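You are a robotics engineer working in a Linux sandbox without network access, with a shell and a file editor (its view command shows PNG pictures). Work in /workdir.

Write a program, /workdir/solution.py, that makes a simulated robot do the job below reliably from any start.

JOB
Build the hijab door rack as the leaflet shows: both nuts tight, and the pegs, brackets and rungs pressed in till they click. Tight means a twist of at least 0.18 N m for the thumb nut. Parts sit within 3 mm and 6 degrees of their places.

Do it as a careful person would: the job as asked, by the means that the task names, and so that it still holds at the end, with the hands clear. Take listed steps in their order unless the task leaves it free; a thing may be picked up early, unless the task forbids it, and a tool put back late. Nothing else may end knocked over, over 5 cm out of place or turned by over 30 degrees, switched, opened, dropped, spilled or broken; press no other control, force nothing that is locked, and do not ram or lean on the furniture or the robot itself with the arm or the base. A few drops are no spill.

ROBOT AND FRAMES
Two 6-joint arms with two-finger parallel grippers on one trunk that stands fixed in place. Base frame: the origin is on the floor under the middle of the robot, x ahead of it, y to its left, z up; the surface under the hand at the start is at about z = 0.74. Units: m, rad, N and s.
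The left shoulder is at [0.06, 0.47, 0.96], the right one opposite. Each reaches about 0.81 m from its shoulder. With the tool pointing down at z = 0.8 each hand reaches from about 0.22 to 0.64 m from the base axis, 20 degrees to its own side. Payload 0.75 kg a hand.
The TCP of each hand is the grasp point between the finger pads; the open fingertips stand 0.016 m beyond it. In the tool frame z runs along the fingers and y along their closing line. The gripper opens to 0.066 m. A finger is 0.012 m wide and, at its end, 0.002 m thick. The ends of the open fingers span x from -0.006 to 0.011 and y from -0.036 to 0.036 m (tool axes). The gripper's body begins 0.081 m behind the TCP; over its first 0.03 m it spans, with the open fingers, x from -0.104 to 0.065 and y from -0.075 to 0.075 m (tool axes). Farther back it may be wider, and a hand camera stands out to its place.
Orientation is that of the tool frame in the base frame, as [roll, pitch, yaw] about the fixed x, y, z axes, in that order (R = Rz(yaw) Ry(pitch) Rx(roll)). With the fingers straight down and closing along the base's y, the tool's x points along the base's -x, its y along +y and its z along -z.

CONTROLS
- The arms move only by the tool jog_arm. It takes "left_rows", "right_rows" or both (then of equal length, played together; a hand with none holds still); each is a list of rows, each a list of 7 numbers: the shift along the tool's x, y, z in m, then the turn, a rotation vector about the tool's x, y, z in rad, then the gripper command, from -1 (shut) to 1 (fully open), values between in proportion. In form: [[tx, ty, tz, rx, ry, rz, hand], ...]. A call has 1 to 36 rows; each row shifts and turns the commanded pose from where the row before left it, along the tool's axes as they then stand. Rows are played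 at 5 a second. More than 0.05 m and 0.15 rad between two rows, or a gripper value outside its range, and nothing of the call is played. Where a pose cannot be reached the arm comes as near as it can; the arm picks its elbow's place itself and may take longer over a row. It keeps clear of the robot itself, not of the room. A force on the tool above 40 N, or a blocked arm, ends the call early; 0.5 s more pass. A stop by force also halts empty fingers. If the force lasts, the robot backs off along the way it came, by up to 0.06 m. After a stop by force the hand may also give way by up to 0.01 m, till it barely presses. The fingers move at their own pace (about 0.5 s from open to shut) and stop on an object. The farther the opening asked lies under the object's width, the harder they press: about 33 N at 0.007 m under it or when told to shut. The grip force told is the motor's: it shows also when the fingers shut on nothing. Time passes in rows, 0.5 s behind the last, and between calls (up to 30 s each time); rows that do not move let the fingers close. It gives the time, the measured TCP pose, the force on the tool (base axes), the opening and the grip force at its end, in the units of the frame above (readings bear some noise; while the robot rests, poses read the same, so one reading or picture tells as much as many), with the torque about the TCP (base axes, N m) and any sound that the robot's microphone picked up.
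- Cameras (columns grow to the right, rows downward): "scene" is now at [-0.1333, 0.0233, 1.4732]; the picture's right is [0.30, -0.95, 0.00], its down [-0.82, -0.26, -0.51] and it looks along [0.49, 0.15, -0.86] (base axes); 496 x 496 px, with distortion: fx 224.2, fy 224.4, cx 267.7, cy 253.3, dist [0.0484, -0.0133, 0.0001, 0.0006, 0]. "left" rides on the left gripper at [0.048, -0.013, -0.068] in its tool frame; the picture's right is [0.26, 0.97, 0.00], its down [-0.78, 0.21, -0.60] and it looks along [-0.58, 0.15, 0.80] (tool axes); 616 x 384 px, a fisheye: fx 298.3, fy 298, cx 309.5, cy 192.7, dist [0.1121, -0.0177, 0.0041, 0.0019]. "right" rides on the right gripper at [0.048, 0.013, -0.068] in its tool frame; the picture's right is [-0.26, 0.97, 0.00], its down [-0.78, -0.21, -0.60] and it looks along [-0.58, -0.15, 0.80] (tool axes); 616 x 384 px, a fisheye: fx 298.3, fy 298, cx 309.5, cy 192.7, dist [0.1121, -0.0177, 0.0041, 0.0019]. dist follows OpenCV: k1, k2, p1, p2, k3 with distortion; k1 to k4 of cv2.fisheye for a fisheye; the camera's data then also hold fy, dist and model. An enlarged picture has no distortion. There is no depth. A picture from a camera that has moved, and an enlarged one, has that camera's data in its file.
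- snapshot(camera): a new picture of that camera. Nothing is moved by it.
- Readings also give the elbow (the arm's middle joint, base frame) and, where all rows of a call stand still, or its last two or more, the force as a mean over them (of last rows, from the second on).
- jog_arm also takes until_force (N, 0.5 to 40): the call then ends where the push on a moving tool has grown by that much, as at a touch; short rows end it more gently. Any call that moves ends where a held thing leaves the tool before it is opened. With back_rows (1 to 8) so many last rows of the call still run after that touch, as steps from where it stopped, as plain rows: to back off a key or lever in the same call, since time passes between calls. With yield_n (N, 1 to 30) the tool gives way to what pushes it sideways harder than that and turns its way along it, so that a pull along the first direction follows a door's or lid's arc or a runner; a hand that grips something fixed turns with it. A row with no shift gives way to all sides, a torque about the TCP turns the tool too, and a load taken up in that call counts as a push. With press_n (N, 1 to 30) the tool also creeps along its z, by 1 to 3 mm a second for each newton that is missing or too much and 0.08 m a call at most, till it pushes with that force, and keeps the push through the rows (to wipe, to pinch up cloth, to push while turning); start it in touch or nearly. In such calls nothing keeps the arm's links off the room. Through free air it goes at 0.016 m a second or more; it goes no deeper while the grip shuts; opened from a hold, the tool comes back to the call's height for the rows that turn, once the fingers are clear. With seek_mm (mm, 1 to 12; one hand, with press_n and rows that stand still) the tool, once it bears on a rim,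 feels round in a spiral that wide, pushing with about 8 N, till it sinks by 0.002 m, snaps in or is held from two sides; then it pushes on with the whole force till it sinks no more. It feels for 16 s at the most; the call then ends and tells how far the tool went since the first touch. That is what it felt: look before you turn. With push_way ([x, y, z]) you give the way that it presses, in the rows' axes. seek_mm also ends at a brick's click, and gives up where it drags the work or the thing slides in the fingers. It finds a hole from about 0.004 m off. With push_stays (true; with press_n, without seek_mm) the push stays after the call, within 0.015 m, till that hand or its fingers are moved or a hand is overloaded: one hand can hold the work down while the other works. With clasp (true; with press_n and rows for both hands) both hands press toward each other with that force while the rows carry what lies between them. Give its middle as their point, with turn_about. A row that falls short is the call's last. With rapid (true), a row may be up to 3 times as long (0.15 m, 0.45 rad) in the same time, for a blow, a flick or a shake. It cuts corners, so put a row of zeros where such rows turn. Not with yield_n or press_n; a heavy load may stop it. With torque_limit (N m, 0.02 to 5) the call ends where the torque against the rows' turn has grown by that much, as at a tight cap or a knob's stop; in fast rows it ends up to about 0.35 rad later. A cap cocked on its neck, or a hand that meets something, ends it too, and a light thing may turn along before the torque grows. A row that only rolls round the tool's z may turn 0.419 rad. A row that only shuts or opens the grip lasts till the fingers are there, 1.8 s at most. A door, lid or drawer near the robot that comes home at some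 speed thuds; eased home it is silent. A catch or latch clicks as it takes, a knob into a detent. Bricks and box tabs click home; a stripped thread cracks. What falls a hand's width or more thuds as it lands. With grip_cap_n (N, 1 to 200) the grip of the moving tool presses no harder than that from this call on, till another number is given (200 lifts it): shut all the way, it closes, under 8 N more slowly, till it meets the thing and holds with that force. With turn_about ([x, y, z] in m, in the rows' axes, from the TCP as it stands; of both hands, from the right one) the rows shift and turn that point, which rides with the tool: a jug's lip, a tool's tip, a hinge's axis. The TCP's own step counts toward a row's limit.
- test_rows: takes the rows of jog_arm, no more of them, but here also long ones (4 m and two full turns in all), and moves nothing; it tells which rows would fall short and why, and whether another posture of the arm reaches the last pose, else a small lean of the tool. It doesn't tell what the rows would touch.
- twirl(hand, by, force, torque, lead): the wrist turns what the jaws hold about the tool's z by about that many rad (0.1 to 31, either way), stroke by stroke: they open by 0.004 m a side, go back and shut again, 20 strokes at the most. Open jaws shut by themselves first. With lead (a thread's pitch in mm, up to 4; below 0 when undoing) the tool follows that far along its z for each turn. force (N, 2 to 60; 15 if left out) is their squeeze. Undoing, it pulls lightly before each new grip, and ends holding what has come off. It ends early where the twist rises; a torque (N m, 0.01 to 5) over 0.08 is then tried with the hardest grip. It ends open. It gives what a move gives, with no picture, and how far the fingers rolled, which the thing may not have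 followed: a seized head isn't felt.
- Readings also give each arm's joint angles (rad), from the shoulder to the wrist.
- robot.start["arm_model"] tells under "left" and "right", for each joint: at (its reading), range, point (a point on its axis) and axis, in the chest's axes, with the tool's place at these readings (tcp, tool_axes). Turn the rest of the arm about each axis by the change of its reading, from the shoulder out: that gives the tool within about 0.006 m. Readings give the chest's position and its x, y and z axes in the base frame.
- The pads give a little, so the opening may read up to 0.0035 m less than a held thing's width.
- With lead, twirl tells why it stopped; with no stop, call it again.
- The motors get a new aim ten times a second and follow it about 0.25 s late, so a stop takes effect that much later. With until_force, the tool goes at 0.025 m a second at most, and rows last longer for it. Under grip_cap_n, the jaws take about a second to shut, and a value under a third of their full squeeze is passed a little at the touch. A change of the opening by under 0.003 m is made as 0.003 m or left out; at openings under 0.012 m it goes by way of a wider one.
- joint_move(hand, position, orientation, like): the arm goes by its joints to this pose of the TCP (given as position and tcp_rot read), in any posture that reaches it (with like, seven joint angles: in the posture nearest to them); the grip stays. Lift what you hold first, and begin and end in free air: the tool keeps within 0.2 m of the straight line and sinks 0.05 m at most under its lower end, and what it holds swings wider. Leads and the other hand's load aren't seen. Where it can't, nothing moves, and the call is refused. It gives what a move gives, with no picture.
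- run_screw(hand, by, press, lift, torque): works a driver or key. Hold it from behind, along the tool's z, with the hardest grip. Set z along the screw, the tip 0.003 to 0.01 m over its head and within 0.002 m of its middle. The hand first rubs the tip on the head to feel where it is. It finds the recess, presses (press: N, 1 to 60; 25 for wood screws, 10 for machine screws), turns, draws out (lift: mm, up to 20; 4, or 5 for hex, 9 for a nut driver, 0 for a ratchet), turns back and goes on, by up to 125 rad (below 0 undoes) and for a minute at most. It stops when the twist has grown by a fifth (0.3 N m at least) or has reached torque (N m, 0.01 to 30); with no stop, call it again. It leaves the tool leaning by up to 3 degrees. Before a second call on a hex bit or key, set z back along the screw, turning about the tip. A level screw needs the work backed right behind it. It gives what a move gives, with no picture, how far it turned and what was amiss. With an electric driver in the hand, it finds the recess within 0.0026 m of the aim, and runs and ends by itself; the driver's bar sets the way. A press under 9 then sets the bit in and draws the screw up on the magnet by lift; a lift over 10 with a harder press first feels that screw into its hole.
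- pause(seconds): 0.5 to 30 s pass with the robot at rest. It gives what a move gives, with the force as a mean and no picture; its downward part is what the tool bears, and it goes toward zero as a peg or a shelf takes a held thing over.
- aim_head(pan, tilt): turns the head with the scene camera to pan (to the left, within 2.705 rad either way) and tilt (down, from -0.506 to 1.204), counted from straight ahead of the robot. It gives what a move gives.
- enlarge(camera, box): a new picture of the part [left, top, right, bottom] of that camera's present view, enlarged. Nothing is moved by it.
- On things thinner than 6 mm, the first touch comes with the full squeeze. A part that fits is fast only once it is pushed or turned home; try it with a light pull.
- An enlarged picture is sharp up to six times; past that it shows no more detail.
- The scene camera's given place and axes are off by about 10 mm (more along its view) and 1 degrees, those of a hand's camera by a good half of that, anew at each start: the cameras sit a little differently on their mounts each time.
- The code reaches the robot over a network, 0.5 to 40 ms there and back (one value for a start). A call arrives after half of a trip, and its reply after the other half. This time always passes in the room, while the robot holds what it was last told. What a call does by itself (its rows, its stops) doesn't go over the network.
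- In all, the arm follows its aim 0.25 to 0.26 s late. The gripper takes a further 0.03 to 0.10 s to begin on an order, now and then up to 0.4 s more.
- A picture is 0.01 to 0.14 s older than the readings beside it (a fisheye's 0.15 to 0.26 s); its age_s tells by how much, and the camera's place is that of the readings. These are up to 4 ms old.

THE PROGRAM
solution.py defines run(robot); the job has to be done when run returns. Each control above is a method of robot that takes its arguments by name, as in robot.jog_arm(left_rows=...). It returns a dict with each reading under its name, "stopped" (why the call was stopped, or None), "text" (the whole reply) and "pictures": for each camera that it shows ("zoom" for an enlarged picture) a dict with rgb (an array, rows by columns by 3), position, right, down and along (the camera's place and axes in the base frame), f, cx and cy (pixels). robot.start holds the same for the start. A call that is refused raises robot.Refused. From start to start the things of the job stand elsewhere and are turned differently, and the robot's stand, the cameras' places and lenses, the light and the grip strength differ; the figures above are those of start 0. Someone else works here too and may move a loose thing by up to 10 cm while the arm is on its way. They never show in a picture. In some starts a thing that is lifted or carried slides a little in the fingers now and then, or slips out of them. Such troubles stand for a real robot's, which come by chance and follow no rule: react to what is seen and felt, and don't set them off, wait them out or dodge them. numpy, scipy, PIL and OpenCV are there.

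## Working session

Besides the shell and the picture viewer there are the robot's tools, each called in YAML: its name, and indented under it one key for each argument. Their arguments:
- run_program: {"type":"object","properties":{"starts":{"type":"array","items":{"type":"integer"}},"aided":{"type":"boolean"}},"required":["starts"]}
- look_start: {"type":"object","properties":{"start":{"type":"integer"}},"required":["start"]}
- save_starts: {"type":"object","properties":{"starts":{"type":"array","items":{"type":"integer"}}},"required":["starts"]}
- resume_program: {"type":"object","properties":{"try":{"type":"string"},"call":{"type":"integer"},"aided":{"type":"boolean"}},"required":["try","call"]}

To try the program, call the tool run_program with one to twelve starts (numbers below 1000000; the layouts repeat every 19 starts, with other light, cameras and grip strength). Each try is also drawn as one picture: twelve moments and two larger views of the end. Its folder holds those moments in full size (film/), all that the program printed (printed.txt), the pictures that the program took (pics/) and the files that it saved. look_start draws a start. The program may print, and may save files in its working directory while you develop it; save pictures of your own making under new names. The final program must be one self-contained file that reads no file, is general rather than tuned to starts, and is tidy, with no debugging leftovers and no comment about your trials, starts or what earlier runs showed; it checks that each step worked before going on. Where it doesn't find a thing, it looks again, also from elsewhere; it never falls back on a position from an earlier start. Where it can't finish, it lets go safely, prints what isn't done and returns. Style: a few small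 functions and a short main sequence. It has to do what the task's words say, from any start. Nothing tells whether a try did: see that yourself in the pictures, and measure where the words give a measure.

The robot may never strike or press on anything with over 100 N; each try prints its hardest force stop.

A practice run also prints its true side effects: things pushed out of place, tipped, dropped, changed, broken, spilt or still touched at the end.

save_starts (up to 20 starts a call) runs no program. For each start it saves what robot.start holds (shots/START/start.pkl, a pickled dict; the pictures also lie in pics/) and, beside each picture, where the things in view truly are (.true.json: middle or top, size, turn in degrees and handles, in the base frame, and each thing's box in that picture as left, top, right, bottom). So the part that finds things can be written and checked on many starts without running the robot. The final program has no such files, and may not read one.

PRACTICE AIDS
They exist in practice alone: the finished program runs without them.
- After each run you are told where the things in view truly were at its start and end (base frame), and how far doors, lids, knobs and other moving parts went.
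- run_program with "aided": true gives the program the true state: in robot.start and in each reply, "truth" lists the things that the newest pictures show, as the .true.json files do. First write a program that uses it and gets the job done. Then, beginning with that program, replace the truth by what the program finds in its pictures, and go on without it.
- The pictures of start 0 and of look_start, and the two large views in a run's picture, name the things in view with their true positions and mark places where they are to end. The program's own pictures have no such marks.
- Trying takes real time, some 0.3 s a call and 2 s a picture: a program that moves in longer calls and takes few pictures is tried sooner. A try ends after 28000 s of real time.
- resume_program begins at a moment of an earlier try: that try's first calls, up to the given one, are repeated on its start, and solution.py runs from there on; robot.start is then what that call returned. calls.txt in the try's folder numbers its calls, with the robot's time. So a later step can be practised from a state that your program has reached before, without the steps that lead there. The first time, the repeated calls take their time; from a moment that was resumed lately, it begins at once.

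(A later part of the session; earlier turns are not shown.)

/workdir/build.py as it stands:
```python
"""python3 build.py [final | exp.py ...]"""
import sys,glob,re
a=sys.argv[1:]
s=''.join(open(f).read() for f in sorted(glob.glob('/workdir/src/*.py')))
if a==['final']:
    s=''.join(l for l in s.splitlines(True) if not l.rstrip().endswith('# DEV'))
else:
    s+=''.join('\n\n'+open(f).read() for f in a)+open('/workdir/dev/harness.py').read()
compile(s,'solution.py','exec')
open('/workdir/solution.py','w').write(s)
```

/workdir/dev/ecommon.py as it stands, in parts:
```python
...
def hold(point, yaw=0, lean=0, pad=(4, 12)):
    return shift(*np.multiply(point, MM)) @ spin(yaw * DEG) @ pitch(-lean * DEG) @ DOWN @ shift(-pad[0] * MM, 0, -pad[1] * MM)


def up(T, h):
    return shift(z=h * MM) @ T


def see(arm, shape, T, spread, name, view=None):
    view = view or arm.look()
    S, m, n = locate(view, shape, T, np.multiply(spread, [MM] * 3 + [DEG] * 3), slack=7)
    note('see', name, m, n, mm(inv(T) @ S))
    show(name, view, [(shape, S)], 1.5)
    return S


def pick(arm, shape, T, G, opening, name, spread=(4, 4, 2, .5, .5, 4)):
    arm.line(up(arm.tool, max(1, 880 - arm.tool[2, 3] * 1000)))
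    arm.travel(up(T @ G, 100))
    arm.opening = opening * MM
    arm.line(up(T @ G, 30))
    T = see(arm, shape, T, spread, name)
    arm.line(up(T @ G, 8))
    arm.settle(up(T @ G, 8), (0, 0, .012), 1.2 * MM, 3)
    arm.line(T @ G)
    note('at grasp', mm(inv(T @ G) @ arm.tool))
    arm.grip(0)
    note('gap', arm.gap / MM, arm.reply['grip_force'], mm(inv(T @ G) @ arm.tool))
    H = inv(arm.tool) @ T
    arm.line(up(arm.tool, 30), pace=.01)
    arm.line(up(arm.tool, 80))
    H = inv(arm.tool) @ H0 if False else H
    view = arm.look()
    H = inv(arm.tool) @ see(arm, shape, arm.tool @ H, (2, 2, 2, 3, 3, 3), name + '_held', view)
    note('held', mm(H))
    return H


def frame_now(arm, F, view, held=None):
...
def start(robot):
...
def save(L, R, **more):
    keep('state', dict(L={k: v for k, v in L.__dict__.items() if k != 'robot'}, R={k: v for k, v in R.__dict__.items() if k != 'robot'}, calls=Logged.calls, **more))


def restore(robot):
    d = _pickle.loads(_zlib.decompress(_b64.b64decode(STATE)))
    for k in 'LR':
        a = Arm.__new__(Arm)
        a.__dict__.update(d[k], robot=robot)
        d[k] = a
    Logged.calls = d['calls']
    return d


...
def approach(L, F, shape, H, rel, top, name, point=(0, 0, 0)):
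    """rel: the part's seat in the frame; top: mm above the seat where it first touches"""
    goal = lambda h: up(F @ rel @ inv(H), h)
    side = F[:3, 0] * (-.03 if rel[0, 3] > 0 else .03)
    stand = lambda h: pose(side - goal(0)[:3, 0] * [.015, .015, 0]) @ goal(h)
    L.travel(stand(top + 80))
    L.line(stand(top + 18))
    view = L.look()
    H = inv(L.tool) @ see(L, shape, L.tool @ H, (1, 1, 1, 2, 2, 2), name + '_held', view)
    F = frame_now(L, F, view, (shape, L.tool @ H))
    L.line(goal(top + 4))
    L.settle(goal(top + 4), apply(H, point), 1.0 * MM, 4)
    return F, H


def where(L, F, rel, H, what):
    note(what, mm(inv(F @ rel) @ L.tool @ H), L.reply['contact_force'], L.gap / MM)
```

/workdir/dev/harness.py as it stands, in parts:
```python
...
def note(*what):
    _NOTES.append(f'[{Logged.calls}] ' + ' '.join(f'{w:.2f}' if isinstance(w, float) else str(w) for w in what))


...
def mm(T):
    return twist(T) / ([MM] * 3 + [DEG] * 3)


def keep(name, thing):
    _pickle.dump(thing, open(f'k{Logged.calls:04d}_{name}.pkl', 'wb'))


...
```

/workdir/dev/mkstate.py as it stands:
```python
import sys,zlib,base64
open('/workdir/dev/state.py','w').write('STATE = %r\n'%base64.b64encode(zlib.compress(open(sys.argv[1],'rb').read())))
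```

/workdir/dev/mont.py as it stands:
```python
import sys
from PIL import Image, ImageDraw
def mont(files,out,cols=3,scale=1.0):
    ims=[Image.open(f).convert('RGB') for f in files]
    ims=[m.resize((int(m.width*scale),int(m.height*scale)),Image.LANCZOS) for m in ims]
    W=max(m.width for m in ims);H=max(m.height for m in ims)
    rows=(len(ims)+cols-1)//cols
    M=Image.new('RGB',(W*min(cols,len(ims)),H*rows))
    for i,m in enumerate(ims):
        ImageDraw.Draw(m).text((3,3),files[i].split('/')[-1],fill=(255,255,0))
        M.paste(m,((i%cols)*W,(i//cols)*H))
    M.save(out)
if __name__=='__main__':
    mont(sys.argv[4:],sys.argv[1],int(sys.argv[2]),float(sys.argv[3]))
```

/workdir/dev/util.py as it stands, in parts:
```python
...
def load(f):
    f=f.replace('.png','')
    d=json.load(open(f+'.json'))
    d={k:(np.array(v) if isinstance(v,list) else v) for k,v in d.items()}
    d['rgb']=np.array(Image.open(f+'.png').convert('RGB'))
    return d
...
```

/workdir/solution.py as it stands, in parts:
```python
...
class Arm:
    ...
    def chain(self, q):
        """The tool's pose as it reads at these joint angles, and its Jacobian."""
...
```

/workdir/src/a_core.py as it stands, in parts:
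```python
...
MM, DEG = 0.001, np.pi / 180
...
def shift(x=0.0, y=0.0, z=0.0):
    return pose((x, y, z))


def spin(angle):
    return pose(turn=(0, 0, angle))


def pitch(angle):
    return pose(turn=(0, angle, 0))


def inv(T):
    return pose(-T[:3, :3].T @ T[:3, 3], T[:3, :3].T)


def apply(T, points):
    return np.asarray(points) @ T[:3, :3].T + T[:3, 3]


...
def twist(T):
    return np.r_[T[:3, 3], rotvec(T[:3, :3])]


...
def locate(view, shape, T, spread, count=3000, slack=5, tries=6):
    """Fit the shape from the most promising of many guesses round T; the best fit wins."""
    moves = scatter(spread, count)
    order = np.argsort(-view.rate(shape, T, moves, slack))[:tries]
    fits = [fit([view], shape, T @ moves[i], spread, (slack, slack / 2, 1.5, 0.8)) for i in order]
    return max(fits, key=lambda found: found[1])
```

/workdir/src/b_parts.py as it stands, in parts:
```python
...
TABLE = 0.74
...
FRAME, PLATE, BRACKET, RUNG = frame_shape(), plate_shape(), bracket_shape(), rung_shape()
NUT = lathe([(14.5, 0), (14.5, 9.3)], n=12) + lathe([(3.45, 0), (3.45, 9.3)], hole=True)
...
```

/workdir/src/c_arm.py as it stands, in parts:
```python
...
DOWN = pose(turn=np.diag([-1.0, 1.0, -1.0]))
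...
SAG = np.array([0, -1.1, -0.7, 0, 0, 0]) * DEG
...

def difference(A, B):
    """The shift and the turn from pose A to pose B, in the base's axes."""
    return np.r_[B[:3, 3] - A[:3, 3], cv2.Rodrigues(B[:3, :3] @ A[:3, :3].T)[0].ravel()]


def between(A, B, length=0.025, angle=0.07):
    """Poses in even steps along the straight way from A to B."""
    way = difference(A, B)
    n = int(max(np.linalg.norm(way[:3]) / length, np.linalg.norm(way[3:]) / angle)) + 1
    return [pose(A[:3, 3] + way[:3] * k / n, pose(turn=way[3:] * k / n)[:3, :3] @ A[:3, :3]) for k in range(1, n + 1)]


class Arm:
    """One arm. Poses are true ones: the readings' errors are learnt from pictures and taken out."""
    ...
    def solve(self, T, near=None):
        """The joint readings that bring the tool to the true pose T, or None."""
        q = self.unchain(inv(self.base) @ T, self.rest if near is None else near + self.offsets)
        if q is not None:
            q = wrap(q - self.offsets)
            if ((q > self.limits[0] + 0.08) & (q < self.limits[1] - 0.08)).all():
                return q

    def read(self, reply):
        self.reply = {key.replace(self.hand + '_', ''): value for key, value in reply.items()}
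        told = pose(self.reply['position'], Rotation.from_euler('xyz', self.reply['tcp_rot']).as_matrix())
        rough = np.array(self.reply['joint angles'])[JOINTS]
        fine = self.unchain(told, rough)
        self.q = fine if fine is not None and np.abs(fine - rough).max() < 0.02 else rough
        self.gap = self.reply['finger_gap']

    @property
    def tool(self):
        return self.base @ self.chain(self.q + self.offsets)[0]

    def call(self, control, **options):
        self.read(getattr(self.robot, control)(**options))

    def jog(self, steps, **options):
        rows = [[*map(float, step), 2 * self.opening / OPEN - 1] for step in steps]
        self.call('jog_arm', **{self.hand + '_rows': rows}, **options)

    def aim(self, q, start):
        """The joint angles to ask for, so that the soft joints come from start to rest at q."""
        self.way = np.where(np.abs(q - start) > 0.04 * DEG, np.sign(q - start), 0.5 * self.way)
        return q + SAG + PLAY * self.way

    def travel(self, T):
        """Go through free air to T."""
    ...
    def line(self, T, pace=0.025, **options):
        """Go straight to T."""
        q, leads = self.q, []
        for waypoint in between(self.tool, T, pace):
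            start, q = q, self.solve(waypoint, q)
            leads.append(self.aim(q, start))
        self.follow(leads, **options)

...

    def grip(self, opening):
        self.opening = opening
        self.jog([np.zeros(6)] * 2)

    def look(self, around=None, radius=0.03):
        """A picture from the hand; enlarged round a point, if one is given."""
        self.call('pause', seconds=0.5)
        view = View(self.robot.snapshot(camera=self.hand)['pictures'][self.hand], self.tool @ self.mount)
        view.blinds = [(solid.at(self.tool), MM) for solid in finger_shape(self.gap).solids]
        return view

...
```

```bash
cd /workdir; cat runs/016_start0/notes.txt | cut -c1-300
```

```text
[3] pause [0. 0. 0. 0. 0. 0.] [-0.01  0.06 -0.01  0.08  0.04 -0.05] [-0.2 -1.   0.7]
[4] pause [0. 0. 0. 0. 0. 0.] [-0.02  0.1  -0.    0.08 -0.   -0.06] [-0.1 -0.9  0.4]
[5] pause [0. 0. 0. 0. 0. 0.] [ 0.04  0.12  0.02 -0.03  0.02  0.05] [-0.4 -0.9  0.1]
[6] pause [0. 0. 0. 0. 0. 0.] [ 0.01  0.17  0.04  0.04  0.04 -0.01] [-0.7 -0.7 -0.4]
[7] j4 [0.  0.  0.  0.  0.1 0. ] [ 0.02  0.17  0.07  0.04  0.01 -0.13] [-0.8 -0.7 -0.5]
[8] j4 [0.  0.  0.  0.  0.2 0. ] [ 0.02  0.16  0.1   0.04 -0.01 -0.12] [-0.9 -0.7 -0.6]
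[9] j4 [0.  0.  0.  0.  0.3 0. ] [ 0.05  0.29  0.13  0.23  0.28 -0.12] [-2.6 -0.5 -1.8]
[10] j4 [0.  0.  0.  0.  0.4 0. ] [ 0.05  0.28  0.23  0.17  0.23 -0.1 ] [-2.8 -0.1 -2.1]
[11] j4 [0.  0.  0.  0.  0.5 0. ] [ 0.02  0.31  0.12  0.2   0.64 -0.15] [-3.4  0.5 -1.9]
[12] j4 [0.  0.  0.  0.  0.6 0. ] [ 0.02  0.32  0.13  0.2   0.62 -0.15] [-3.4  0.5 -2. ]
[13] j4 [0.  0.  0.  0.  0.7 0. ] [ 0.03  0.36  0.07  0.16  0.59 -0.12] [-3.1  0.3 -2.1]
[14] j4 [0.  0.  0.  0.  0.6 0. ] [ 0.04  0.36  0.1   0.16  0.56 -0.11] [-3.2  0.3 -2.2]
[15] j4 [0.  0.  0.  0.  0.5 0. ] [ 0.05  0.35  0.12  0.16  0.55 -0.1 ] [-3.3  0.3 -2.2]
[16] j4 [0.  0.  0.  0.  0.4 0. ] [ 0.04  0.47  0.19  0.2   0.41 -0.13] [-3.5  0.4 -3.5]
[17] j4 [0.  0.  0.  0.  0.3 0. ] [ 0.05  0.48  0.17  0.2   0.42 -0.12] [-3.5  0.3 -3.5]
[18] j4 [0.  0.  0.  0.  0.2 0. ] [ 0.05  0.58 -0.02  0.07  0.65  0.01] [-3.2  0.5 -3.5]
[19] j4 [0.  0.  0.  0.  0.1 0. ] [ 0.09  0.54  0.06 -0.    0.52  0.09] [-3.2  0.4 -3.5]
[20] j4 [0. 0. 0. 0. 0. 0.] [ 0.09  0.56  0.02 -0.    0.54  0.09] [-3.1  0.3 -3.5]
[21] j3 [0.  0.  0.  0.1 0.  0. ] [ 0.1   0.58 -0.03 -0.    0.56  0.1 ] [-3.   0.2 -3.5]
[22] j3 [0.  0.  0.  0.2 0.  0. ] [ 0.12  0.55 -0.   -0.    0.57  0.12] [-3.2  0.1 -3.3]
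[23] j3 [0.  0.  0.  0.3 0.  0. ] [0.11 0.55 0.03 0.43 0.14 0.06] [-2.8 -1.6 -3.5]
[24] j3 [0.  0.  0.  0.4 0.  0. ] [ 0.08  0.53  0.09  0.54  0.04 -0.03] [-2.8 -1.7 -3.6]
[25] j3 [0.  0.  0.  0.5 0.  0. ] [ 0.08  0.52  0.11  0.54  0.03 -0.03] [-2.9 -1.7 -3.6]
[26] j3 [0.  0.  0.  0.6 0.  0. ] [ 0.08  0.53  0.12  0.54  0.01 -0.03] [-2.9 -1.7 -3.7]
[27] j3 [0.  0.  0.  0.7 0.  0. ] [0.08 0.53 0.12 0.54 0.01 0.03] [-2.9 -1.7 -3.7]
[28] j3 [0.  0.  0.  0.6 0.  0. ] [ 0.09  0.53  0.14  0.54 -0.01  0.04] [-3.  -1.7 -3.8]
[29] j3 [0.  0.  0.  0.5 0.  0. ] [ 0.1   0.54  0.13  0.54 -0.01  0.05] [-3.  -1.8 -3.8]
[30] j3 [0.  0.  0.  0.4 0.  0. ] [ 0.1   0.54  0.13  0.54 -0.01  0.05] [-3.  -1.8 -3.8]
[31] j3 [0.  0.  0.  0.3 0.  0. ] [ 0.1   0.55  0.13  0.54 -0.02  0.05] [-3.  -1.8 -3.9]
[32] j3 [0.  0.  0.  0.2 0.  0. ] [ 0.11  0.53  0.16  0.54 -0.03  0.05] [-3.1 -1.8 -3.9]
[33] j3 [0.  0.  0.  0.1 0.  0. ] [ 0.06  0.63 -0.03  0.11  0.45  0.18] [-2.8  0.  -3.9]
[34] j3 [ 0.  0.  0. -0.  0.  0.] [0.1  0.59 0.06 0.03 0.32 0.25] [-2.8 -0.1 -3.9]
[35] j4 [ 0.   0.   0.  -0.   0.3  0. ] [0.1  0.59 0.06 0.03 0.32 0.25] [-2.8 -0.1 -3.9]
[36] j4 [ 0.   0.   0.  -0.   0.6  0. ] [ 0.13  0.64 -0.04  0.03  0.85  0.28] [-4.1  0.5 -3.9]
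[37] j4 [ 0.   0.   0.  -0.   0.9  0. ] [ 0.09  0.7  -0.12  0.11  0.97  0.21] [-4.1  0.6 -4. ]
[38] j4 [ 0.   0.   0.  -0.   1.2  0. ] [0.11 0.58 0.17 0.06 1.04 0.24] [-5.5  1.6 -4.3]
[39] j4 [ 0.   0.   0.  -0.   1.5  0. ] [0.11 0.62 0.08 0.07 1.5  0.24] [-6.5  2.2 -4.2]
[40] j4 [ 0.   0.   0.  -0.   1.8  0. ] [0.12 0.59 0.15 0.07 1.47 0.24] [-6.7  2.3 -4.2]
[41] j4 [ 0.   0.   0.  -0.   2.1  0. ] [0.13 0.63 0.14 0.06 1.72 0.25] [-7.5  2.8 -4.5]
[42] j4 [ 0.   0.   0.  -0.   1.8  0. ] [0.14 0.66 0.08 0.03 1.9  0.28] [-7.8  3.  -4.5]
[43] j4 [ 0.   0.   0.  -0.   1.5  0. ] [ 0.12  0.65  0.12 -0.01  1.82  0.28] [-7.6  3.2 -4.6]
[44] j4 [ 0.   0.   0.  -0.   1.2  0. ] [ 0.16  0.58  0.19 -0.04  1.28  0.34] [-6.4  2.1 -4.4]
[45] j4 [ 0.   0.   0.  -0.   0.9  0. ] [ 0.15  0.6   0.17 -0.04  1.29  0.34] [-6.3  2.1 -4.4]
[46] j4 [ 0.   0.   0.  -0.   0.6  0. ] [ 0.16  0.65 -0.01 -0.07  1.08  0.37] [-4.9  1.1 -4.1]
[47] j4 [ 0.   0.   0.  -0.   0.3  0. ] [ 0.13  0.68 -0.02  0.04  0.51  0.28] [-3.3 -0.1 -4.3]
[48] j4 [ 0.  0.  0. -0.  0.  0.] [0.16 0.66 0.01 0.07 0.13 0.29] [-2.5 -1.  -4.3]
[49] j5 [ 0.   0.   0.  -0.   0.   0.3] [ 0.16  0.71 -0.08  0.07  0.17  0.3 ] [-2.3 -1.2 -4.3]
[50] j5 [ 0.   0.   0.  -0.   0.   0.6] [ 0.18  0.68 -0.03  0.15  0.24  0.39] [-2.9 -1.2 -4.3]
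[51] j5 [ 0.   0.   0.  -0.   0.   0.9] [ 0.18  0.68 -0.03  0.15  0.24  0.39] [-2.9 -1.2 -4.3]
[52] j5 [ 0.   0.   0.  -0.   0.   1.2] [ 0.17  0.72 -0.1   0.05  0.34  1.29] [-2.7 -0.9 -4.3]
[53] j5 [ 0.   0.   0.  -0.   0.   1.5] [ 0.17  0.7  -0.1   0.12  0.46  1.25] [-3.1 -0.9 -4.1]
[54] j5 [ 0.   0.   0.  -0.   0.   1.8] [ 0.14  0.68 -0.07  0.13  0.44  1.74] [-3.1 -0.7 -4.1]
[55] j5 [ 0.   0.   0.  -0.   0.   2.1] [ 0.12  0.7  -0.1   0.08  0.49  2.14] [-2.9 -0.4 -4.1]
[56] j0 [ 0.1  0.   0.  -0.   0.   2.1] [ 0.15  0.67 -0.05  0.    0.37  2.21] [-2.8 -0.5 -4.1]
[57] j0 [ 0.2  0.   0.  -0.   0.   2.1] [ 0.14  0.68 -0.07  0.    0.38  2.32] [-2.7 -0.5 -4.1]
[58] j0 [ 0.3  0.   0.  -0.   0.   2.1] [ 0.3   0.69 -0.04  0.01  0.35  2.47] [-3.5 -1.5 -4.3]
[59] j0 [ 0.4  0.   0.  -0.   0.   2.1] [ 0.32  0.69 -0.05  0.01  0.35  2.5 ] [-3.6 -1.7 -4.3]
[60] j0 [ 0.5  0.   0.  -0.   0.   2.1] [ 0.34  0.69 -0.16  0.13  0.6   2.56] [-4.  -2.  -3.8]
[61] j0 [ 0.6  0.   0.  -0.   0.   2.1] [ 0.35  0.74 -0.3   0.13  0.69  2.46] [-3.7 -2.3 -3.6]
[62] j0 [ 0.7  0.   0.  -0.   0.   2.1] [ 0.39  0.74 -0.3   0.13  0.69  2.5 ] [-3.9 -2.6 -3.6]
```

```bash
cd /workdir
cat > dev/e6.py <<'E'
def run(robot):
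    rng = np.random.default_rng(int(abs(robot.start['left_position'][0]) * 1e4) % 1000)
    arms = Arm(robot, 'left'), Arm(robot, 'right'); data = []
    for a, o, s in ((arms[0], arms[1], 1), (arms[1], arms[0], -1)):
        o.travel(shift(.3, -s * .45, 1.05) @ DOWN)
        n = 0
        while n < 16:
            r, w, lean = rng.uniform(.25, .72), rng.uniform(-.1, 1.1), rng.choice([0, 0, 10, 25, 40])
            T = shift(.06 + r * np.cos(w), s * (.47 - r * np.sin(w)), .86) @ spin(rng.uniform(-.6, .6) - s * w * (lean > 20)) @ pitch(-lean * DEG) @ DOWN
            wrist = apply(up(T, 30), (0, 0, -.2))
            if not .26 < T[0, 3] < .62 or np.linalg.norm(wrist - [.06, s * .47, .96]) > .59 or a.solve(T) is None:
                continue
            n += 1
            a.travel(up(T, 30))
            data.append((a.hand, 'travel', a.lead, a.way, a.q))
            a.line(T)
            data.append((a.hand, 'down', a.lead, a.way, a.q))
            a.call('pause', seconds=.5)
            data.append((a.hand, 'pause', a.lead, a.way, a.q))
            a.line(up(T, 30))
            data.append((a.hand, 'up', a.lead, a.way, a.q))
    keep('data', data)
E
python3 build.py dev/ecommon.py dev/e6.py
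```

```text
(no output)
```

run_program:
  starts: [0,10,3]

```text
start 0: the program ran to its end; ended at 153 s after 130 calls; force stops 0; side effects: none; picture: runs/017_start0/film.png
truly, at the start (base frame, m): rack frame middle [0.501, 0.216, 0.755], turned -87.0 degrees; hanging plate middle [0.499, 0.559, 0.755], turned -85.0 degrees; hanging plate middle [0.596, 0.568, 0.755], turned -85.0 degrees; rung bracket middle [0.448, -0.211, 0.761], turned -89.0 degrees; rung bracket middle [0.359, -0.174, 0.761], turned -100.0 degrees; rung bracket middle [0.494, -0.184, 0.761], turned -83.0 degrees; rung bracket middle [0.483, -0.146, 0.761], turned -86.0 degrees; rung bracket middle [0.612, -0.178, 0.761], turned -90.0 degrees; rung bracket middle [0.554, -0.183, 0.761], turned -98.0 degrees; rung middle [0.455, -0.009, 0.759], turned 1.0 degrees; rung middle [0.456, -0.057, 0.759], turned 1.0 degrees; rung middle [0.456, -0.105, 0.759], turned 1.0 degrees; scarf peg middle [0.379, 0.457, 0.773], turned 82.0 degrees; scarf peg middle [0.432, 0.45, 0.773], turned 82.0 degrees; scarf peg middle [0.486, 0.442, 0.773], turned 82.0 degrees; scarf peg middle [0.539, 0.435, 0.773], turned 82.0 degrees
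truly, at the end (base frame, m): rack frame middle [0.501, 0.216, 0.755], turned -87.0 degrees; hanging plate middle [0.499, 0.559, 0.755], turned -85.0 degrees; hanging plate middle [0.596, 0.568, 0.755], turned -85.0 degrees; rung bracket middle [0.448, -0.211, 0.761], turned -89.0 degrees; rung bracket middle [0.359, -0.174, 0.761], turned -100.0 degrees; rung bracket middle [0.494, -0.184, 0.761], turned -83.0 degrees; rung bracket middle [0.483, -0.146, 0.761], turned -86.0 degrees; rung bracket middle [0.612, -0.178, 0.761], turned -90.0 degrees; rung bracket middle [0.554, -0.183, 0.761], turned -98.0 degrees; rung middle [0.455, -0.009, 0.759], turned 1.0 degrees; rung middle [0.456, -0.057, 0.759], turned 1.0 degrees; rung middle [0.456, -0.105, 0.759], turned 1.0 degrees; scarf peg middle [0.379, 0.457, 0.773], turned 82.0 degrees; scarf peg middle [0.432, 0.45, 0.773], turned 82.0 degrees; scarf peg middle [0.486, 0.442, 0.773], turned 82.0 degrees; scarf peg middle [0.539, 0.435, 0.773], turned 82.0 degrees

start 10: the program ran to its end; ended at 151 s after 130 calls; force stops 0; side effects: none; picture: runs/017_start10/film.png
truly, at the start (base frame, m): rack frame middle [0.49, 0.227, 0.755], turned -92.0 degrees; hanging plate middle [0.524, 0.551, 0.755], turned -97.0 degrees; hanging plate middle [0.622, 0.54, 0.755], turned -97.0 degrees; rung bracket middle [0.358, -0.183, 0.761], turned -90.0 degrees; rung bracket middle [0.43, -0.183, 0.761], turned -96.0 degrees; rung bracket middle [0.445, -0.143, 0.761], turned -86.0 degrees; rung bracket middle [0.52, -0.191, 0.761], turned -93.0 degrees; rung bracket middle [0.665, -0.127, 0.761], turned -76.0 degrees; rung bracket middle [0.64, -0.172, 0.761], turned -89.0 degrees;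 rung middle [0.447, -0.008, 0.759], turned 0.0 degrees; rung middle [0.447, -0.056, 0.759], turned 0.0 degrees; rung middle [0.447, -0.104, 0.759], turned 0.0 degrees; scarf peg middle [0.293, 0.461, 0.773], turned 83.0 degrees; scarf peg middle [0.347, 0.455, 0.773], turned 83.0 degrees; scarf peg middle [0.4, 0.448, 0.773], turned 83.0 degrees; scarf peg middle [0.454, 0.442, 0.773], turned 83.0 degrees
truly, at the end (base frame, m): rack frame middle [0.49, 0.227, 0.755], turned -92.0 degrees; hanging plate middle [0.524, 0.551, 0.755], turned -97.0 degrees; hanging plate middle [0.622, 0.54, 0.755], turned -97.0 degrees; rung bracket middle [0.358, -0.183, 0.761], turned -90.0 degrees; rung bracket middle [0.43, -0.183, 0.761], turned -96.0 degrees; rung bracket middle [0.445, -0.143, 0.761], turned -86.0 degrees; rung bracket middle [0.52, -0.191, 0.761], turned -93.0 degrees; rung bracket middle [0.665, -0.127, 0.761], turned -76.0 degrees; rung bracket middle [0.64, -0.172, 0.761], turned -89.0 degrees; rung middle [0.447, -0.008, 0.759], turned 0.0 degrees; rung middle [0.447, -0.056, 0.759], turned 0.0 degrees; rung middle [0.447, -0.104, 0.759], turned 0.0 degrees; scarf peg middle [0.293, 0.461, 0.773], turned 83.0 degrees; scarf peg middle [0.347, 0.455, 0.773], turned 83.0 degrees; scarf peg middle [0.4, 0.448, 0.773], turned 83.0 degrees; scarf peg middle [0.454, 0.442, 0.773], turned 83.0 degrees

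start 3: the program ran to its end; ended at 155 s after 130 calls; force stops 0; side effects: none; picture: runs/017_start3/film.png
truly, at the start (base frame, m): rack frame middle [0.458, 0.213, 0.755], turned -85.0 degrees; hanging plate middle [0.482, 0.528, 0.755], turned -77.0 degrees; hanging plate middle [0.578, 0.55, 0.755], turned -77.0 degrees; rung bracket middle [0.301, -0.173, 0.761], turned -61.0 degrees; rung bracket middle [0.409, -0.187, 0.761], turned -69.0 degrees; rung bracket middle [0.352, -0.168, 0.761], turned -97.0 degrees; rung bracket middle [0.486, -0.157, 0.761], turned -104.0 degrees; rung bracket middle [0.559, -0.165, 0.761], turned -76.0 degrees; rung bracket middle [0.657, -0.17, 0.761], turned -85.0 degrees; rung middle [0.518, 0.003, 0.759], turned -2.0 degrees; rung middle [0.516, -0.045, 0.759], turned -2.0 degrees; rung middle [0.514, -0.093, 0.759], turned -2.0 degrees; scarf peg middle [0.317, 0.443, 0.773], turned 86.0 degrees; scarf peg middle [0.371, 0.44, 0.773], turned 86.0 degrees; scarf peg middle [0.425, 0.436, 0.773], turned 86.0 degrees; scarf peg middle [0.479, 0.433, 0.773], turned 86.0 degrees
truly, at the end (base frame, m): rack frame middle [0.458, 0.213, 0.755], turned -85.0 degrees; hanging plate middle [0.482, 0.528, 0.755], turned -77.0 degrees; hanging plate middle [0.578, 0.55, 0.755], turned -77.0 degrees; rung bracket middle [0.301, -0.173, 0.761], turned -61.0 degrees; rung bracket middle [0.409, -0.187, 0.761], turned -69.0 degrees; rung bracket middle [0.352, -0.168, 0.761], turned -97.0 degrees; rung bracket middle [0.486, -0.157, 0.761], turned -104.0 degrees; rung bracket middle [0.559, -0.165, 0.761], turned -76.0 degrees; rung bracket middle [0.657, -0.17, 0.761], turned -85.0 degrees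; rung middle [0.518, 0.003, 0.759], turned -2.0 degrees; rung middle [0.516, -0.045, 0.759], turned -2.0 degrees; rung middle [0.514, -0.093, 0.759], turned -2.0 degrees; scarf peg middle [0.317, 0.443, 0.773], turned 86.0 degrees; scarf peg middle [0.371, 0.44, 0.773], turned 86.0 degrees; scarf peg middle [0.425, 0.436, 0.773], turned 86.0 degrees; scarf peg middle [0.479, 0.433, 0.773], turned 86.0 degrees
```

```bash
cd /workdir; cat > dev/c4.py <<'E'
import sys,pickle,glob; sys.path.insert(0,'/workdir')
from solution import *
class Rb: start=pickle.load(open('/workdir/shots/0/start.pkl','rb'))
A={h:Arm(Rb,h) for h in ('left','right')}
for f in sorted(glob.glob('runs/017*/k*data.pkl')):
    D=pickle.load(open(f,'rb'))
    for h in A:
        d=[x for x in D if x[0]==h and x[1]!='pause']; print(f,h)
        lag=np.array([x[2]-x[4] for x in d])/DEG; way=np.array([x[3] for x in d]); lev=np.array([A[h].chain(x[4])[1][2] for x in d])
        for j in range(6):
            X=np.c_[np.ones(len(d)),lev[:,j],way[:,j]]; c=np.linalg.lstsq(X,lag[:,j],rcond=1e-3)[0]
            print('  ',j,c,'res %.2f'%(lag[:,j]-X@c).std(),'lev',lev[:,j].min().round(2),lev[:,j].max().round(2))
E
python3 dev/c4.py
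```

```text
runs/017_start0/k0130_data.pkl left
   0 [-0.01  0.    0.2 ] res 0.15 lev 0.0 0.0
   1 [0.38 2.86 0.63] res 0.22 lev -0.61 -0.27
   2 [-0.96 -1.15  0.55] res 0.27 lev -0.38 -0.23
   3 [0.01 1.29 0.16] res 0.21 lev -0.06 0.06
   4 [0.05 2.78 0.21] res 0.20 lev -0.08 0.0
   5 [0.02 0.   0.34] res 0.27 lev -0.0 0.0
runs/017_start0/k0130_data.pkl right
   0 [-0.04  0.    0.28] res 0.12 lev 0.0 0.0
   1 [0.03 2.18 0.68] res 0.20 lev -0.61 -0.32
   2 [-0.51  0.29  0.57] res 0.34 lev -0.37 -0.25
   3 [0.21 6.36 0.27] res 0.98 lev -0.08 0.06
   4 [0.01 1.21 0.18] res 0.26 lev -0.12 0.11
   5 [-0.17 -0.    0.44] res 0.84 lev -0.0 0.0
runs/017_start10/k0130_data.pkl left
   0 [-0.04  0.    0.22] res 0.13 lev 0.0 0.0
   1 [0.25 2.52 0.62] res 0.18 lev -0.63 -0.29
   2 [-0.76 -0.54  0.53] res 0.29 lev -0.37 -0.24
   3 [-0.1  -2.49  0.36] res 0.95 lev -0.05 0.03
   4 [0.02 1.55 0.24] res 0.30 lev -0.13 0.05
   5 [ 0.05 -0.    0.46] res 0.80 lev -0.0 0.0
runs/017_start10/k0130_data.pkl right
   0 [0.05 0.   0.23] res 0.16 lev 0.0 0.0
   1 [0.38 3.06 0.65] res 0.22 lev -0.59 -0.27
   2 [-0.7  -0.61  0.6 ] res 0.29 lev -0.38 -0.25
   3 [-0.22 -1.84  0.38] res 0.83 lev -0.06 0.07
   4 [-0.01  1.07  0.22] res 0.29 lev -0.1 0.1
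   5 [0.23 0.   0.55] res 0.76 lev -0.0 0.0
runs/017_start3/k0130_data.pkl left
   0 [0.02 0.   0.19] res 0.12 lev -0.0 -0.0
   1 [0.45 3.11 0.6 ] res 0.22 lev -0.52 -0.29
   2 [-0.95 -1.47  0.44] res 0.22 lev -0.34 -0.23
   3 [-0.23 27.4   0.2 ] res 0.72 lev -0.02 0.04
   4 [0.06 1.79 0.15] res 0.20 lev -0.07 0.09
   5 [ 0.24 -0.    0.36] res 0.85 lev -0.0 0.0
runs/017_start3/k0130_data.pkl right
   0 [0.02 0.   0.22] res 0.13 lev 0.0 0.0
   1 [0.5  3.3  0.67] res 0.26 lev -0.65 -0.28
   2 [0.17 2.17 0.42] res 0.24 lev -0.38 -0.25
   3 [0.01 2.18 0.19] res 0.35 lev -0.05 0.06
   4 [-0.05  1.07  0.11] res 0.21 lev -0.09 0.08
   5 [-0.01 -0.    0.42] res 0.42 lev -0.0 0.0
```

```bash
cd /workdir; cat > dev/c4.py <<'E'
import sys,pickle,glob; sys.path.insert(0,'/workdir')
from solution import *
class Rb: start=pickle.load(open('/workdir/shots/0/start.pkl','rb'))
A={h:Arm(Rb,h) for h in ('left','right')}
D=[x for f in sorted(glob.glob('runs/017*/k*data.pkl')) for x in pickle.load(open(f,'rb'))]
D=[x for x in D if abs(x[4][4])>.3]
def lev(x,back):
    T,J=A[x[0]].chain(x[4]); return J[2]+np.cross(J[3:].T,-back*T[:3,2])[:,2]
for kinds in (('down','up','travel'),('down',),('pause',)):
  d=[x for x in D if x[1] in kinds]; lag=np.array([x[2]-x[4] for x in d])/DEG; way=np.array([x[3] for x in d])
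  for back in (0,.1,.2):
    l=np.array([lev(x,back) for x in d]); s=''
    for j in range(6):
        X=np.c_[np.ones(len(d)),l[:,j],way[:,j]]; c=np.linalg.lstsq(X,lag[:,j],rcond=1e-3)[0]
        s+=f' {c} {(lag[:,j]-X@c).std():.2f}'
    print(kinds[-1],back,s)
E
python3 dev/c4.py
```

```text
travel 0  [-0.01  0.    0.22] 0.14 [0.25 2.69 0.65] 0.22 [-0.6  -0.13  0.52] 0.30 [-0.    2.72  0.17] 0.29 [0.02 1.84 0.19] 0.26 [ 0.03 -0.    0.4 ] 0.35
travel 0.1  [-0.01  0.    0.22] 0.14 [0.24 2.79 0.66] 0.21 [-0.6  -0.13  0.52] 0.30 [-0.    5.46  0.17] 0.29 [0.02 3.68 0.19] 0.26 [ 0.03 -0.    0.4 ] 0.35
travel 0.2  [-0.01  0.    0.22] 0.14 [0.13 2.64 0.66] 0.21 [-0.55  0.03  0.52] 0.30 [-0.01 -0.    0.19] 0.30 [-0.03 -0.    0.19] 0.26 [ 0.03 -0.    0.4 ] 0.35
down 0  [0.02 0.   0.27] 0.13 [0.22 1.64 0.22] 0.19 [-0.07 -0.26 -0.07] 0.31 [0.01 6.7  0.08] 0.27 [-0.08  1.54  0.08] 0.26 [0.07 0.   0.31] 0.36
down 0.1  [0.02 0.   0.27] 0.13 [0.21 1.64 0.21] 0.19 [-0.08 -0.38 -0.08] 0.31 [ 0.01 13.43  0.08] 0.27 [-0.08  3.08  0.08] 0.26 [0.07 0.   0.31] 0.36
down 0.2  [0.02 0.   0.27] 0.13 [0.17 1.51 0.17] 0.20 [-0.06 -0.23 -0.06] 0.31 [-0.   -0.    0.21] 0.30 [-0.09 -0.    0.09] 0.26 [0.07 0.   0.31] 0.36
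pause 0  [0.02 0.   0.25] 0.12 [0.15 1.42 0.15] 0.20 [-0.11 -0.38 -0.11] 0.31 [-0.02  3.68  0.08] 0.28 [-0.04  1.7   0.04] 0.26 [0.08 0.   0.27] 0.36
pause 0.1  [0.02 0.   0.25] 0.12 [0.13 1.41 0.13] 0.20 [-0.11 -0.41 -0.11] 0.31 [-0.02  7.38  0.08] 0.28 [-0.04  3.4   0.04] 0.26 [0.08 0.   0.27] 0.36
pause 0.2  [0.02 0.   0.25] 0.12 [0.1 1.3 0.1] 0.20 [-0.07 -0.12 -0.07] 0.31 [-0.02 -0.    0.15] 0.28 [-0.05 -0.    0.05] 0.27 [0.08 0.   0.27] 0.36
```

```bash
cd /workdir; python3 - <<'E'
s=open('src/c_arm.py').read()
a=s.index('SAG = '); b=s.index('\n\ndef difference')
s=s[:a]+'''SAG = np.array([[0, 0.25, -0.57, 0, 0, 0], [0, 2.7, 0, 1.8, 1.8, 0]]) * DEG
PLAY = np.array([[0.24, 0.2, 0.5, 0.17, 0.19, 0.38], [0, -1.05, 0, 0, 0, 0]]) * DEG
'''+s[b:]
a=s.index('    def aim('); b=s.index('    def grip(')
s=s[:a]+'''    def aim(self, q):
        """The joint angles to ask for, so that the joints come to rest at q for all their sag and friction."""
        self.way = np.clip(0.8 * self.way + (q - self.plan) / (0.3 * DEG), -1, 1)
        self.plan, lever = q, self.chain(q)[1][2]
        return q + SAG[0] + SAG[1] * lever + (PLAY[0] + PLAY[1] * lever) * self.way + self.trim

    def travel(self, T):
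        """Go through free air to T."""
        self.plan, self.trim = self.q, np.zeros(6)
        self.lead = self.aim(self.solve(T))
        goal = self.chain(self.lead)[0]
        self.call('joint_move', hand=self.hand, position=goal[:3, 3].tolist(),
                  orientation=Rotation.from_matrix(goal[:3, :3]).as_euler('xyz').tolist(),
                  like=np.insert(self.lead, 2, 0).tolist())

    def follow(self, leads, **options):
        poses = [self.chain(q)[0] for q in [self.lead] + leads]
        self.lead = leads[-1]
        self.jog([twist(inv(a) @ b) for a, b in zip(poses, poses[1:])], **options)

    def line(self, T, pace=0.025, **options):
        """Go straight to T."""
        self.follow([self.aim(self.solve(waypoint, self.plan)) for waypoint in between(self.goal, T, pace)], **options)

    def miss(self, point):
        return apply(self.goal, point) - apply(self.tool, point)

    def correct(self, point):
        """Let the wrist take out how far this point of the tool is off its goal, sideways."""
        T, J = self.chain(self.q + self.offsets)
        sway = (J[:3] + np.cross(J[3:].T, T[:3, :3] @ point).T)[:2, 3:5]
        step = np.linalg.solve(sway.T @ sway + 0.002 * np.eye(2), sway.T @ self.miss(point)[:2])
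        step = np.clip(self.trim[3:5] + 0.85 * step, -1.5 * DEG, 1.5 * DEG) - self.trim[3:5]
        self.trim[3:5] += step
        self.follow([self.lead + np.r_[0, 0, 0, step, 0]])

    def settle(self, point, tolerance=0.6 * MM, rounds=5):
        for _ in range(rounds):
            note('settle', self.miss(point) / MM, self.trim[3:5] / DEG)  # DEV
            if np.linalg.norm(self.miss(point)[:2]) < tolerance:
                return
            self.correct(point)

'''+s[b:]
s=s.replace('''    def call(self''','''    @property
    def goal(self):
        return self.base @ self.chain(self.plan + self.offsets)[0]

    def call(self''')
open('src/c_arm.py','w').write(s)
s=open('dev/ecommon.py').read()
s=s.replace("arm.settle(up(T @ G, 8), (0, 0, .012), 1.2 * MM, 3)","arm.settle((0, 0, .012), 1.0 * MM, 3)").replace("L.settle(goal(top + 4), apply(H, point), 1.0 * MM, 4)","L.settle(apply(H, point))")
s=s.replace("    arm.line(up(arm.tool, max(1, 880 - arm.tool[2, 3] * 1000)))\n","    arm.travel(up(arm.tool, max(1, 880 - arm.tool[2, 3] * 1000)))\n")
s=s.replace("a.__dict__.update(d[k], robot=robot)","a.__dict__.update({'way': np.zeros(6), **d[k]}, robot=robot)")
s=s.replace("arm.line(up(arm.tool, 30), pace=.01)\n    arm.line(up(arm.tool, 80))","arm.line(up(arm.goal, 30), pace=.01)\n    arm.line(up(arm.goal, 80))")
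open('dev/ecommon.py','w').write(s)
E
python3 dev/mkstate.py runs/014_start0/k0089_state.pkl
cat > dev/e7.py <<'E'
def run(robot):
    d = restore(robot); L, R, F = d['L'], d['R'], d['F']
    H = pick(L, NUT, shift(.32, .421, TABLE), hold((0, 0, 0.5), 0, 0, (0, 16)), 46, 'nut', (4, 4, 1, .5, .5, 10))
    rel = shift(-.150, .118, .018) @ spin(np.pi / 2)
    F, H = approach(L, F, NUT, H, rel, 12, 'nut')
    where(L, F, rel, H, 'hover')
    save(L, R, F=F, H=H, rel=rel)
    goal = lambda h: up(F @ rel @ inv(H), h)
    for h in (12, 9, 6):
        L.line(goal(h))
        where(L, F, rel, H, f'down {h}')
        view = L.look()
        see(L, NUT, L.tool @ H, (1, 1, 1, 4, 4, 2), 'nut_on', view)
    save(L, R, F=F, H=H, rel=rel)
    note(L.q)
    for k in range(3):
        L.jog([[0, 0, 0, 0, 0, .25]] * 3)
        where(L, F, rel, H, f'turn')
        note(L.reply['ft_torque'])
    view = L.look()
    see(L, NUT, L.tool @ H, (1, 1, 1, 4, 4, 2), 'nut_on', view)
    L.grip(.04)
    view = L.look()
    S = see(L, NUT, L.tool @ H, (1, 1, 1, 4, 4, 2), 'nut_on', view)
    note(mm(inv(frame_now(L, F, view) @ rel) @ S))
    save(L, R, F=F, H=H, rel=rel)
E
python3 build.py dev/state.py dev/ecommon.py dev/e7.py
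```

```text
(no output)
```

resume_program:
  try: "runs/014_start0"
  call: 89

```text
start 0: the program ran to its end; ended at 157 s after 41 calls; force stops 0; side effects: none; picture: runs/018_start0/film.png
truly, at the start (base frame, m): rack frame middle [0.501, 0.216, 0.755], turned -87.0 degrees; hanging plate middle [0.499, 0.559, 0.755], turned -85.0 degrees; hanging plate middle [0.596, 0.568, 0.755], turned -85.0 degrees; rung bracket middle [0.448, -0.211, 0.761], turned -89.0 degrees; rung bracket middle [0.359, -0.174, 0.761], turned -100.0 degrees; rung bracket middle [0.494, -0.184, 0.761], turned -83.0 degrees; rung bracket middle [0.483, -0.146, 0.761], turned -86.0 degrees; rung bracket middle [0.612, -0.178, 0.761], turned -90.0 degrees; rung bracket middle [0.554, -0.183, 0.761], turned -98.0 degrees; rung middle [0.455, -0.009, 0.759], turned 1.0 degrees; rung middle [0.456, -0.057, 0.759], turned 1.0 degrees; rung middle [0.456, -0.105, 0.759], turned 1.0 degrees; scarf peg middle [0.379, 0.457, 0.773], turned 82.0 degrees; scarf peg middle [0.432, 0.45, 0.773], turned 82.0 degrees; scarf peg middle [0.486, 0.442, 0.773], turned 82.0 degrees; scarf peg middle [0.539, 0.435, 0.773], turned 82.0 degrees
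truly, at the end (base frame, m): rack frame middle [0.356, 0.225, 0.755], turned -91.0 degrees; hanging plate middle [0.486, 0.372, 0.756], turned -91.0 degrees; hanging plate middle [0.481, 0.073, 0.756], turned -91.0 degrees; rung bracket middle [0.448, -0.211, 0.761], turned -89.0 degrees; rung bracket middle [0.359, -0.174, 0.761], turned -100.0 degrees; rung bracket middle [0.494, -0.184, 0.761], turned -83.0 degrees; rung bracket middle [0.483, -0.146, 0.761], turned -86.0 degrees; rung bracket middle [0.612, -0.178, 0.761], turned -90.0 degrees; rung bracket middle [0.554, -0.183, 0.761], turned -98.0 degrees; rung middle [0.455, -0.009, 0.759], turned 1.0 degrees; rung middle [0.456, -0.057, 0.759], turned 1.0 degrees; rung middle [0.456, -0.105, 0.759], turned 1.0 degrees; scarf peg middle [0.379, 0.457, 0.773], turned 82.0 degrees; scarf peg middle [0.432, 0.45, 0.773], turned 82.0 degrees; scarf peg middle [0.486, 0.442, 0.773], turned 82.0 degrees; scarf peg middle [0.539, 0.435, 0.773], turned 82.0 degrees
```

```bash
cd /workdir; cat $(ls -d runs/*/ | tail -1)notes.txt | cut -c1-300
```

```text
[94] see nut 0.88 134 [-2.55 -4.08  0.99 -0.45 -0.75  3.01]
[95] settle [1.52 2.03 3.25] [0. 0.]
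[96] settle [1.87 1.89 4.06] [-1.03 -0.23]
[97] settle [ 0.49 -0.24  3.81] [-1.5  -0.55]
[98] at grasp [ 0.19  0.31  1.13 -0.63 -0.39  1.28]
[99] gap 26.90 32.60 [ 0.13 -2.    1.22 -0.23 -0.47  1.4 ]
[103] see nut_held 0.85 148 [ 0.22 -1.77  1.53 -2.85  0.21  0.36]
[103] held [  -0.23    0.18   13.75   -2.77 -179.26   -4.81]
[107] see nut_held 0.91 147 [-0.16 -0.01  0.11 -0.06  0.39  0.13]
[107] frame 0.75 274 [ 0.72 -0.72  0.46  0.03 -0.19  0.31]
[108] settle [ 0.66 -0.13  1.09] [0. 0.]
[109] settle [ 0.81 -0.22  1.08] [-0.02 -0.15]
[110] settle [-0.68 -0.52  1.21] [-0.04 -0.33]
[111] settle [ 0.06 -0.61  1.51] [ 0.17 -0.22]
[112] settle [ 0.26 -0.71  1.61] [ 0.33 -0.28]
[113] hover [-0.34 -0.52 14.32 -0.25 -0.09 -0.03] [0.6, -0.6, -1.6] 26.90
[114] down 12 [ 0.01 -0.62 13.73 -0.36 -0.21 -0.03] [-5.2, 1.2, 10.6] 26.90
[116] see nut_on 0.86 146 [-0.09 -0.05  0.16 -0.38 -0.02  0.23]
[117] down 9 [ 0.44 -0.8  13.32 -0.35 -0.33 -0.02] [-7.0, 1.3, 13.4] 26.90
[119] see nut_on 0.89 147 [-0.13  0.04  0.19  0.54  0.2  -0.06]
[120] down 6 [ 0.2   0.36  7.53 -0.34 -0.11 -0.  ] [-4.2, 2.1, 9.0] 26.90
[122] see nut_on 0.88 147 [-0.24  0.04  0.36  0.59  0.4   0.8 ]
[122] [ 0.27  0.54  1.79 -0.12  0.8   0.36]
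[123] turn [  0.73  -0.86   7.34   0.36   1.89 -41.63] [-2.4, 0.2, 8.1] 26.90
[123] [-0.06, 0.05, 0.09]
[124] turn [  1.06  -1.53   6.82   1.52   4.01 -85.04] [-1.2, 0.9, 7.1] 26.90
[124] [-0.03, -0.07, 0.1]
[125] turn [   0.9    -1.4     6.11    2.69    6.22 -127.68] [-3.2, 1.2, 3.7] 26.90
[125] [-0.17, -0.2, 0.12]
[127] see nut_on 0.89 154 [-0.25  0.18  1.16  3.62 -4.19  0.61]
[130] see nut_on 0.87 176 [ 0.17  0.86  2.33  3.98 -4.22  1.21]
[130] frame 0.61 297 [-0.72 -0.78  0.02  0.05 -0.22 -0.63]
[130] [   0.28   -1.15    7.7     0.2     0.06 -126.3 ]
```

```bash
cd /workdir/runs/018_start0; python3 ../../dev/mont.py ../../pics/m.png 2 0.65 v0116* v0122* v0127* v0130_n*; python3 - <<'E'
import pickle
for n,name,a,r in pickle.load(open('log.pkl','rb')):
    if n in (120,123): print(r['text'])
E
```

```text
time_s: 148.8
left_position: [0.4752, 0.3716, 0.7801]
left_tcp_rot: [3.063, 0.04, -3.136]
left_contact_force: [-4.2, 2.1, 9.0]
left_ft_torque: [-0.12, 0.09, 0.0]
left_finger_gap: 0.0269
left_grip_force: 32.7
left_joint angles: [0.274, 0.543, 0.0, 1.789, -0.12, 0.798, 0.363]
left_elbow: [0.2579, 0.414, 1.1857]
right_position: [0.298, -0.4021, 1.0551]
right_tcp_rot: [3.135, 0.02, -3.138]
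right_contact_force: [-0.1, 0.5, 0.4]
right_ft_torque: [0.01, 0.01, -0.02]
right_finger_gap: 0.0661
right_grip_force: 0.0
right_joint angles: [0.276, -0.38, 0.0, 1.97, 0.002, 1.532, 0.271]
right_elbow: [0.0058, -0.4851, 1.2609]
left joints allow a turn about the tool's z of: [3.316, -2.618]
chest position: [-0.0001, -0.0001, 0.9598]
chest axes: [[1.0, 0.0, 0.0002], [0.0, 1.0, 0.0001], [-0.0002, -0.0001, 1.0]]
head pan, tilt: [0.305, 1.037]
time_s: 151.1
left_position: [0.4756, 0.3705, 0.7799]
left_tcp_rot: [3.058, -0.019, 2.422]
left_contact_force: [-2.4, 0.2, 8.1]
left_ft_torque: [-0.06, 0.05, 0.09]
left_finger_gap: 0.0269
left_grip_force: 32.7
left_joint angles: [0.274, 0.545, 0.0, 1.789, -0.119, 0.796, -0.363]
left_elbow: [0.2579, 0.414, 1.1857]
right_position: [0.298, -0.4021, 1.0551]
right_tcp_rot: [3.135, 0.02, -3.138]
right_contact_force: [0.0, 0.4, 0.0]
right_ft_torque: [0.0, -0.01, 0.01]
right_finger_gap: 0.0661
right_grip_force: 0.1
right_joint angles: [0.276, -0.38, 0.0, 1.97, 0.002, 1.532, 0.271]
right_elbow: [0.0058, -0.4851, 1.2609]
left joints allow a turn about the tool's z of: [2.618, -3.316]
chest position: [-0.0002, -0.0002, 0.9598]
chest axes: [[1.0, 0.0, 0.0002], [0.0, 1.0, 0.0001], [-0.0002, -0.0001, 1.0]]
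head pan, tilt: [0.305, 1.037]
```

View /workdir/pics/m.png

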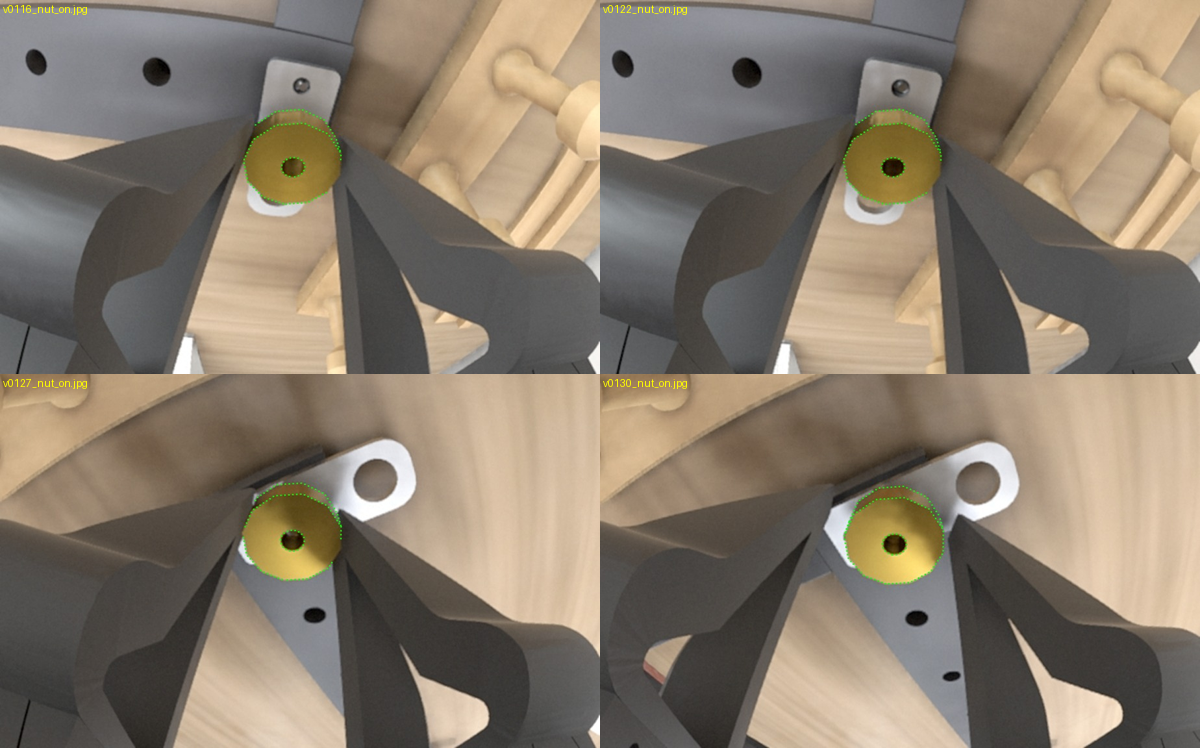

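```bash
cd /workdir; python3 dev/mkstate.py runs/018_start0/k0130_state.pkl
cat > dev/e7.py <<'E'
def run(robot):
    d = restore(robot); L, R, F, H, rel = d['L'], d['R'], d['F'], d['H'], d['rel']
    for k in range(3):
        L.call('twirl', hand='left', by=25, torque=.25, lead=1)
        where(L, F, rel, H, f'twirled {L.reply["time_s"]}')
        view = L.look()
        S, m, n = locate(view, FRAME, F, (.003, .003, .001, .002, .002, .1))
        note('frame', m, mm(inv(F) @ S)); F = S
        S = see(L, NUT, F @ rel @ shift(z=.003), (1, 1, 3, 2, 2, 10), 'nut_on', view)
        note(mm(inv(F @ rel) @ S))
        save(L, R, F=F, H=H, rel=rel)
E
python3 build.py dev/state.py dev/ecommon.py dev/e7.py; tail -2 runs/018_start0/calls.txt
```

```text
129 156.7 s pause
130 156.8 s snapshot
```

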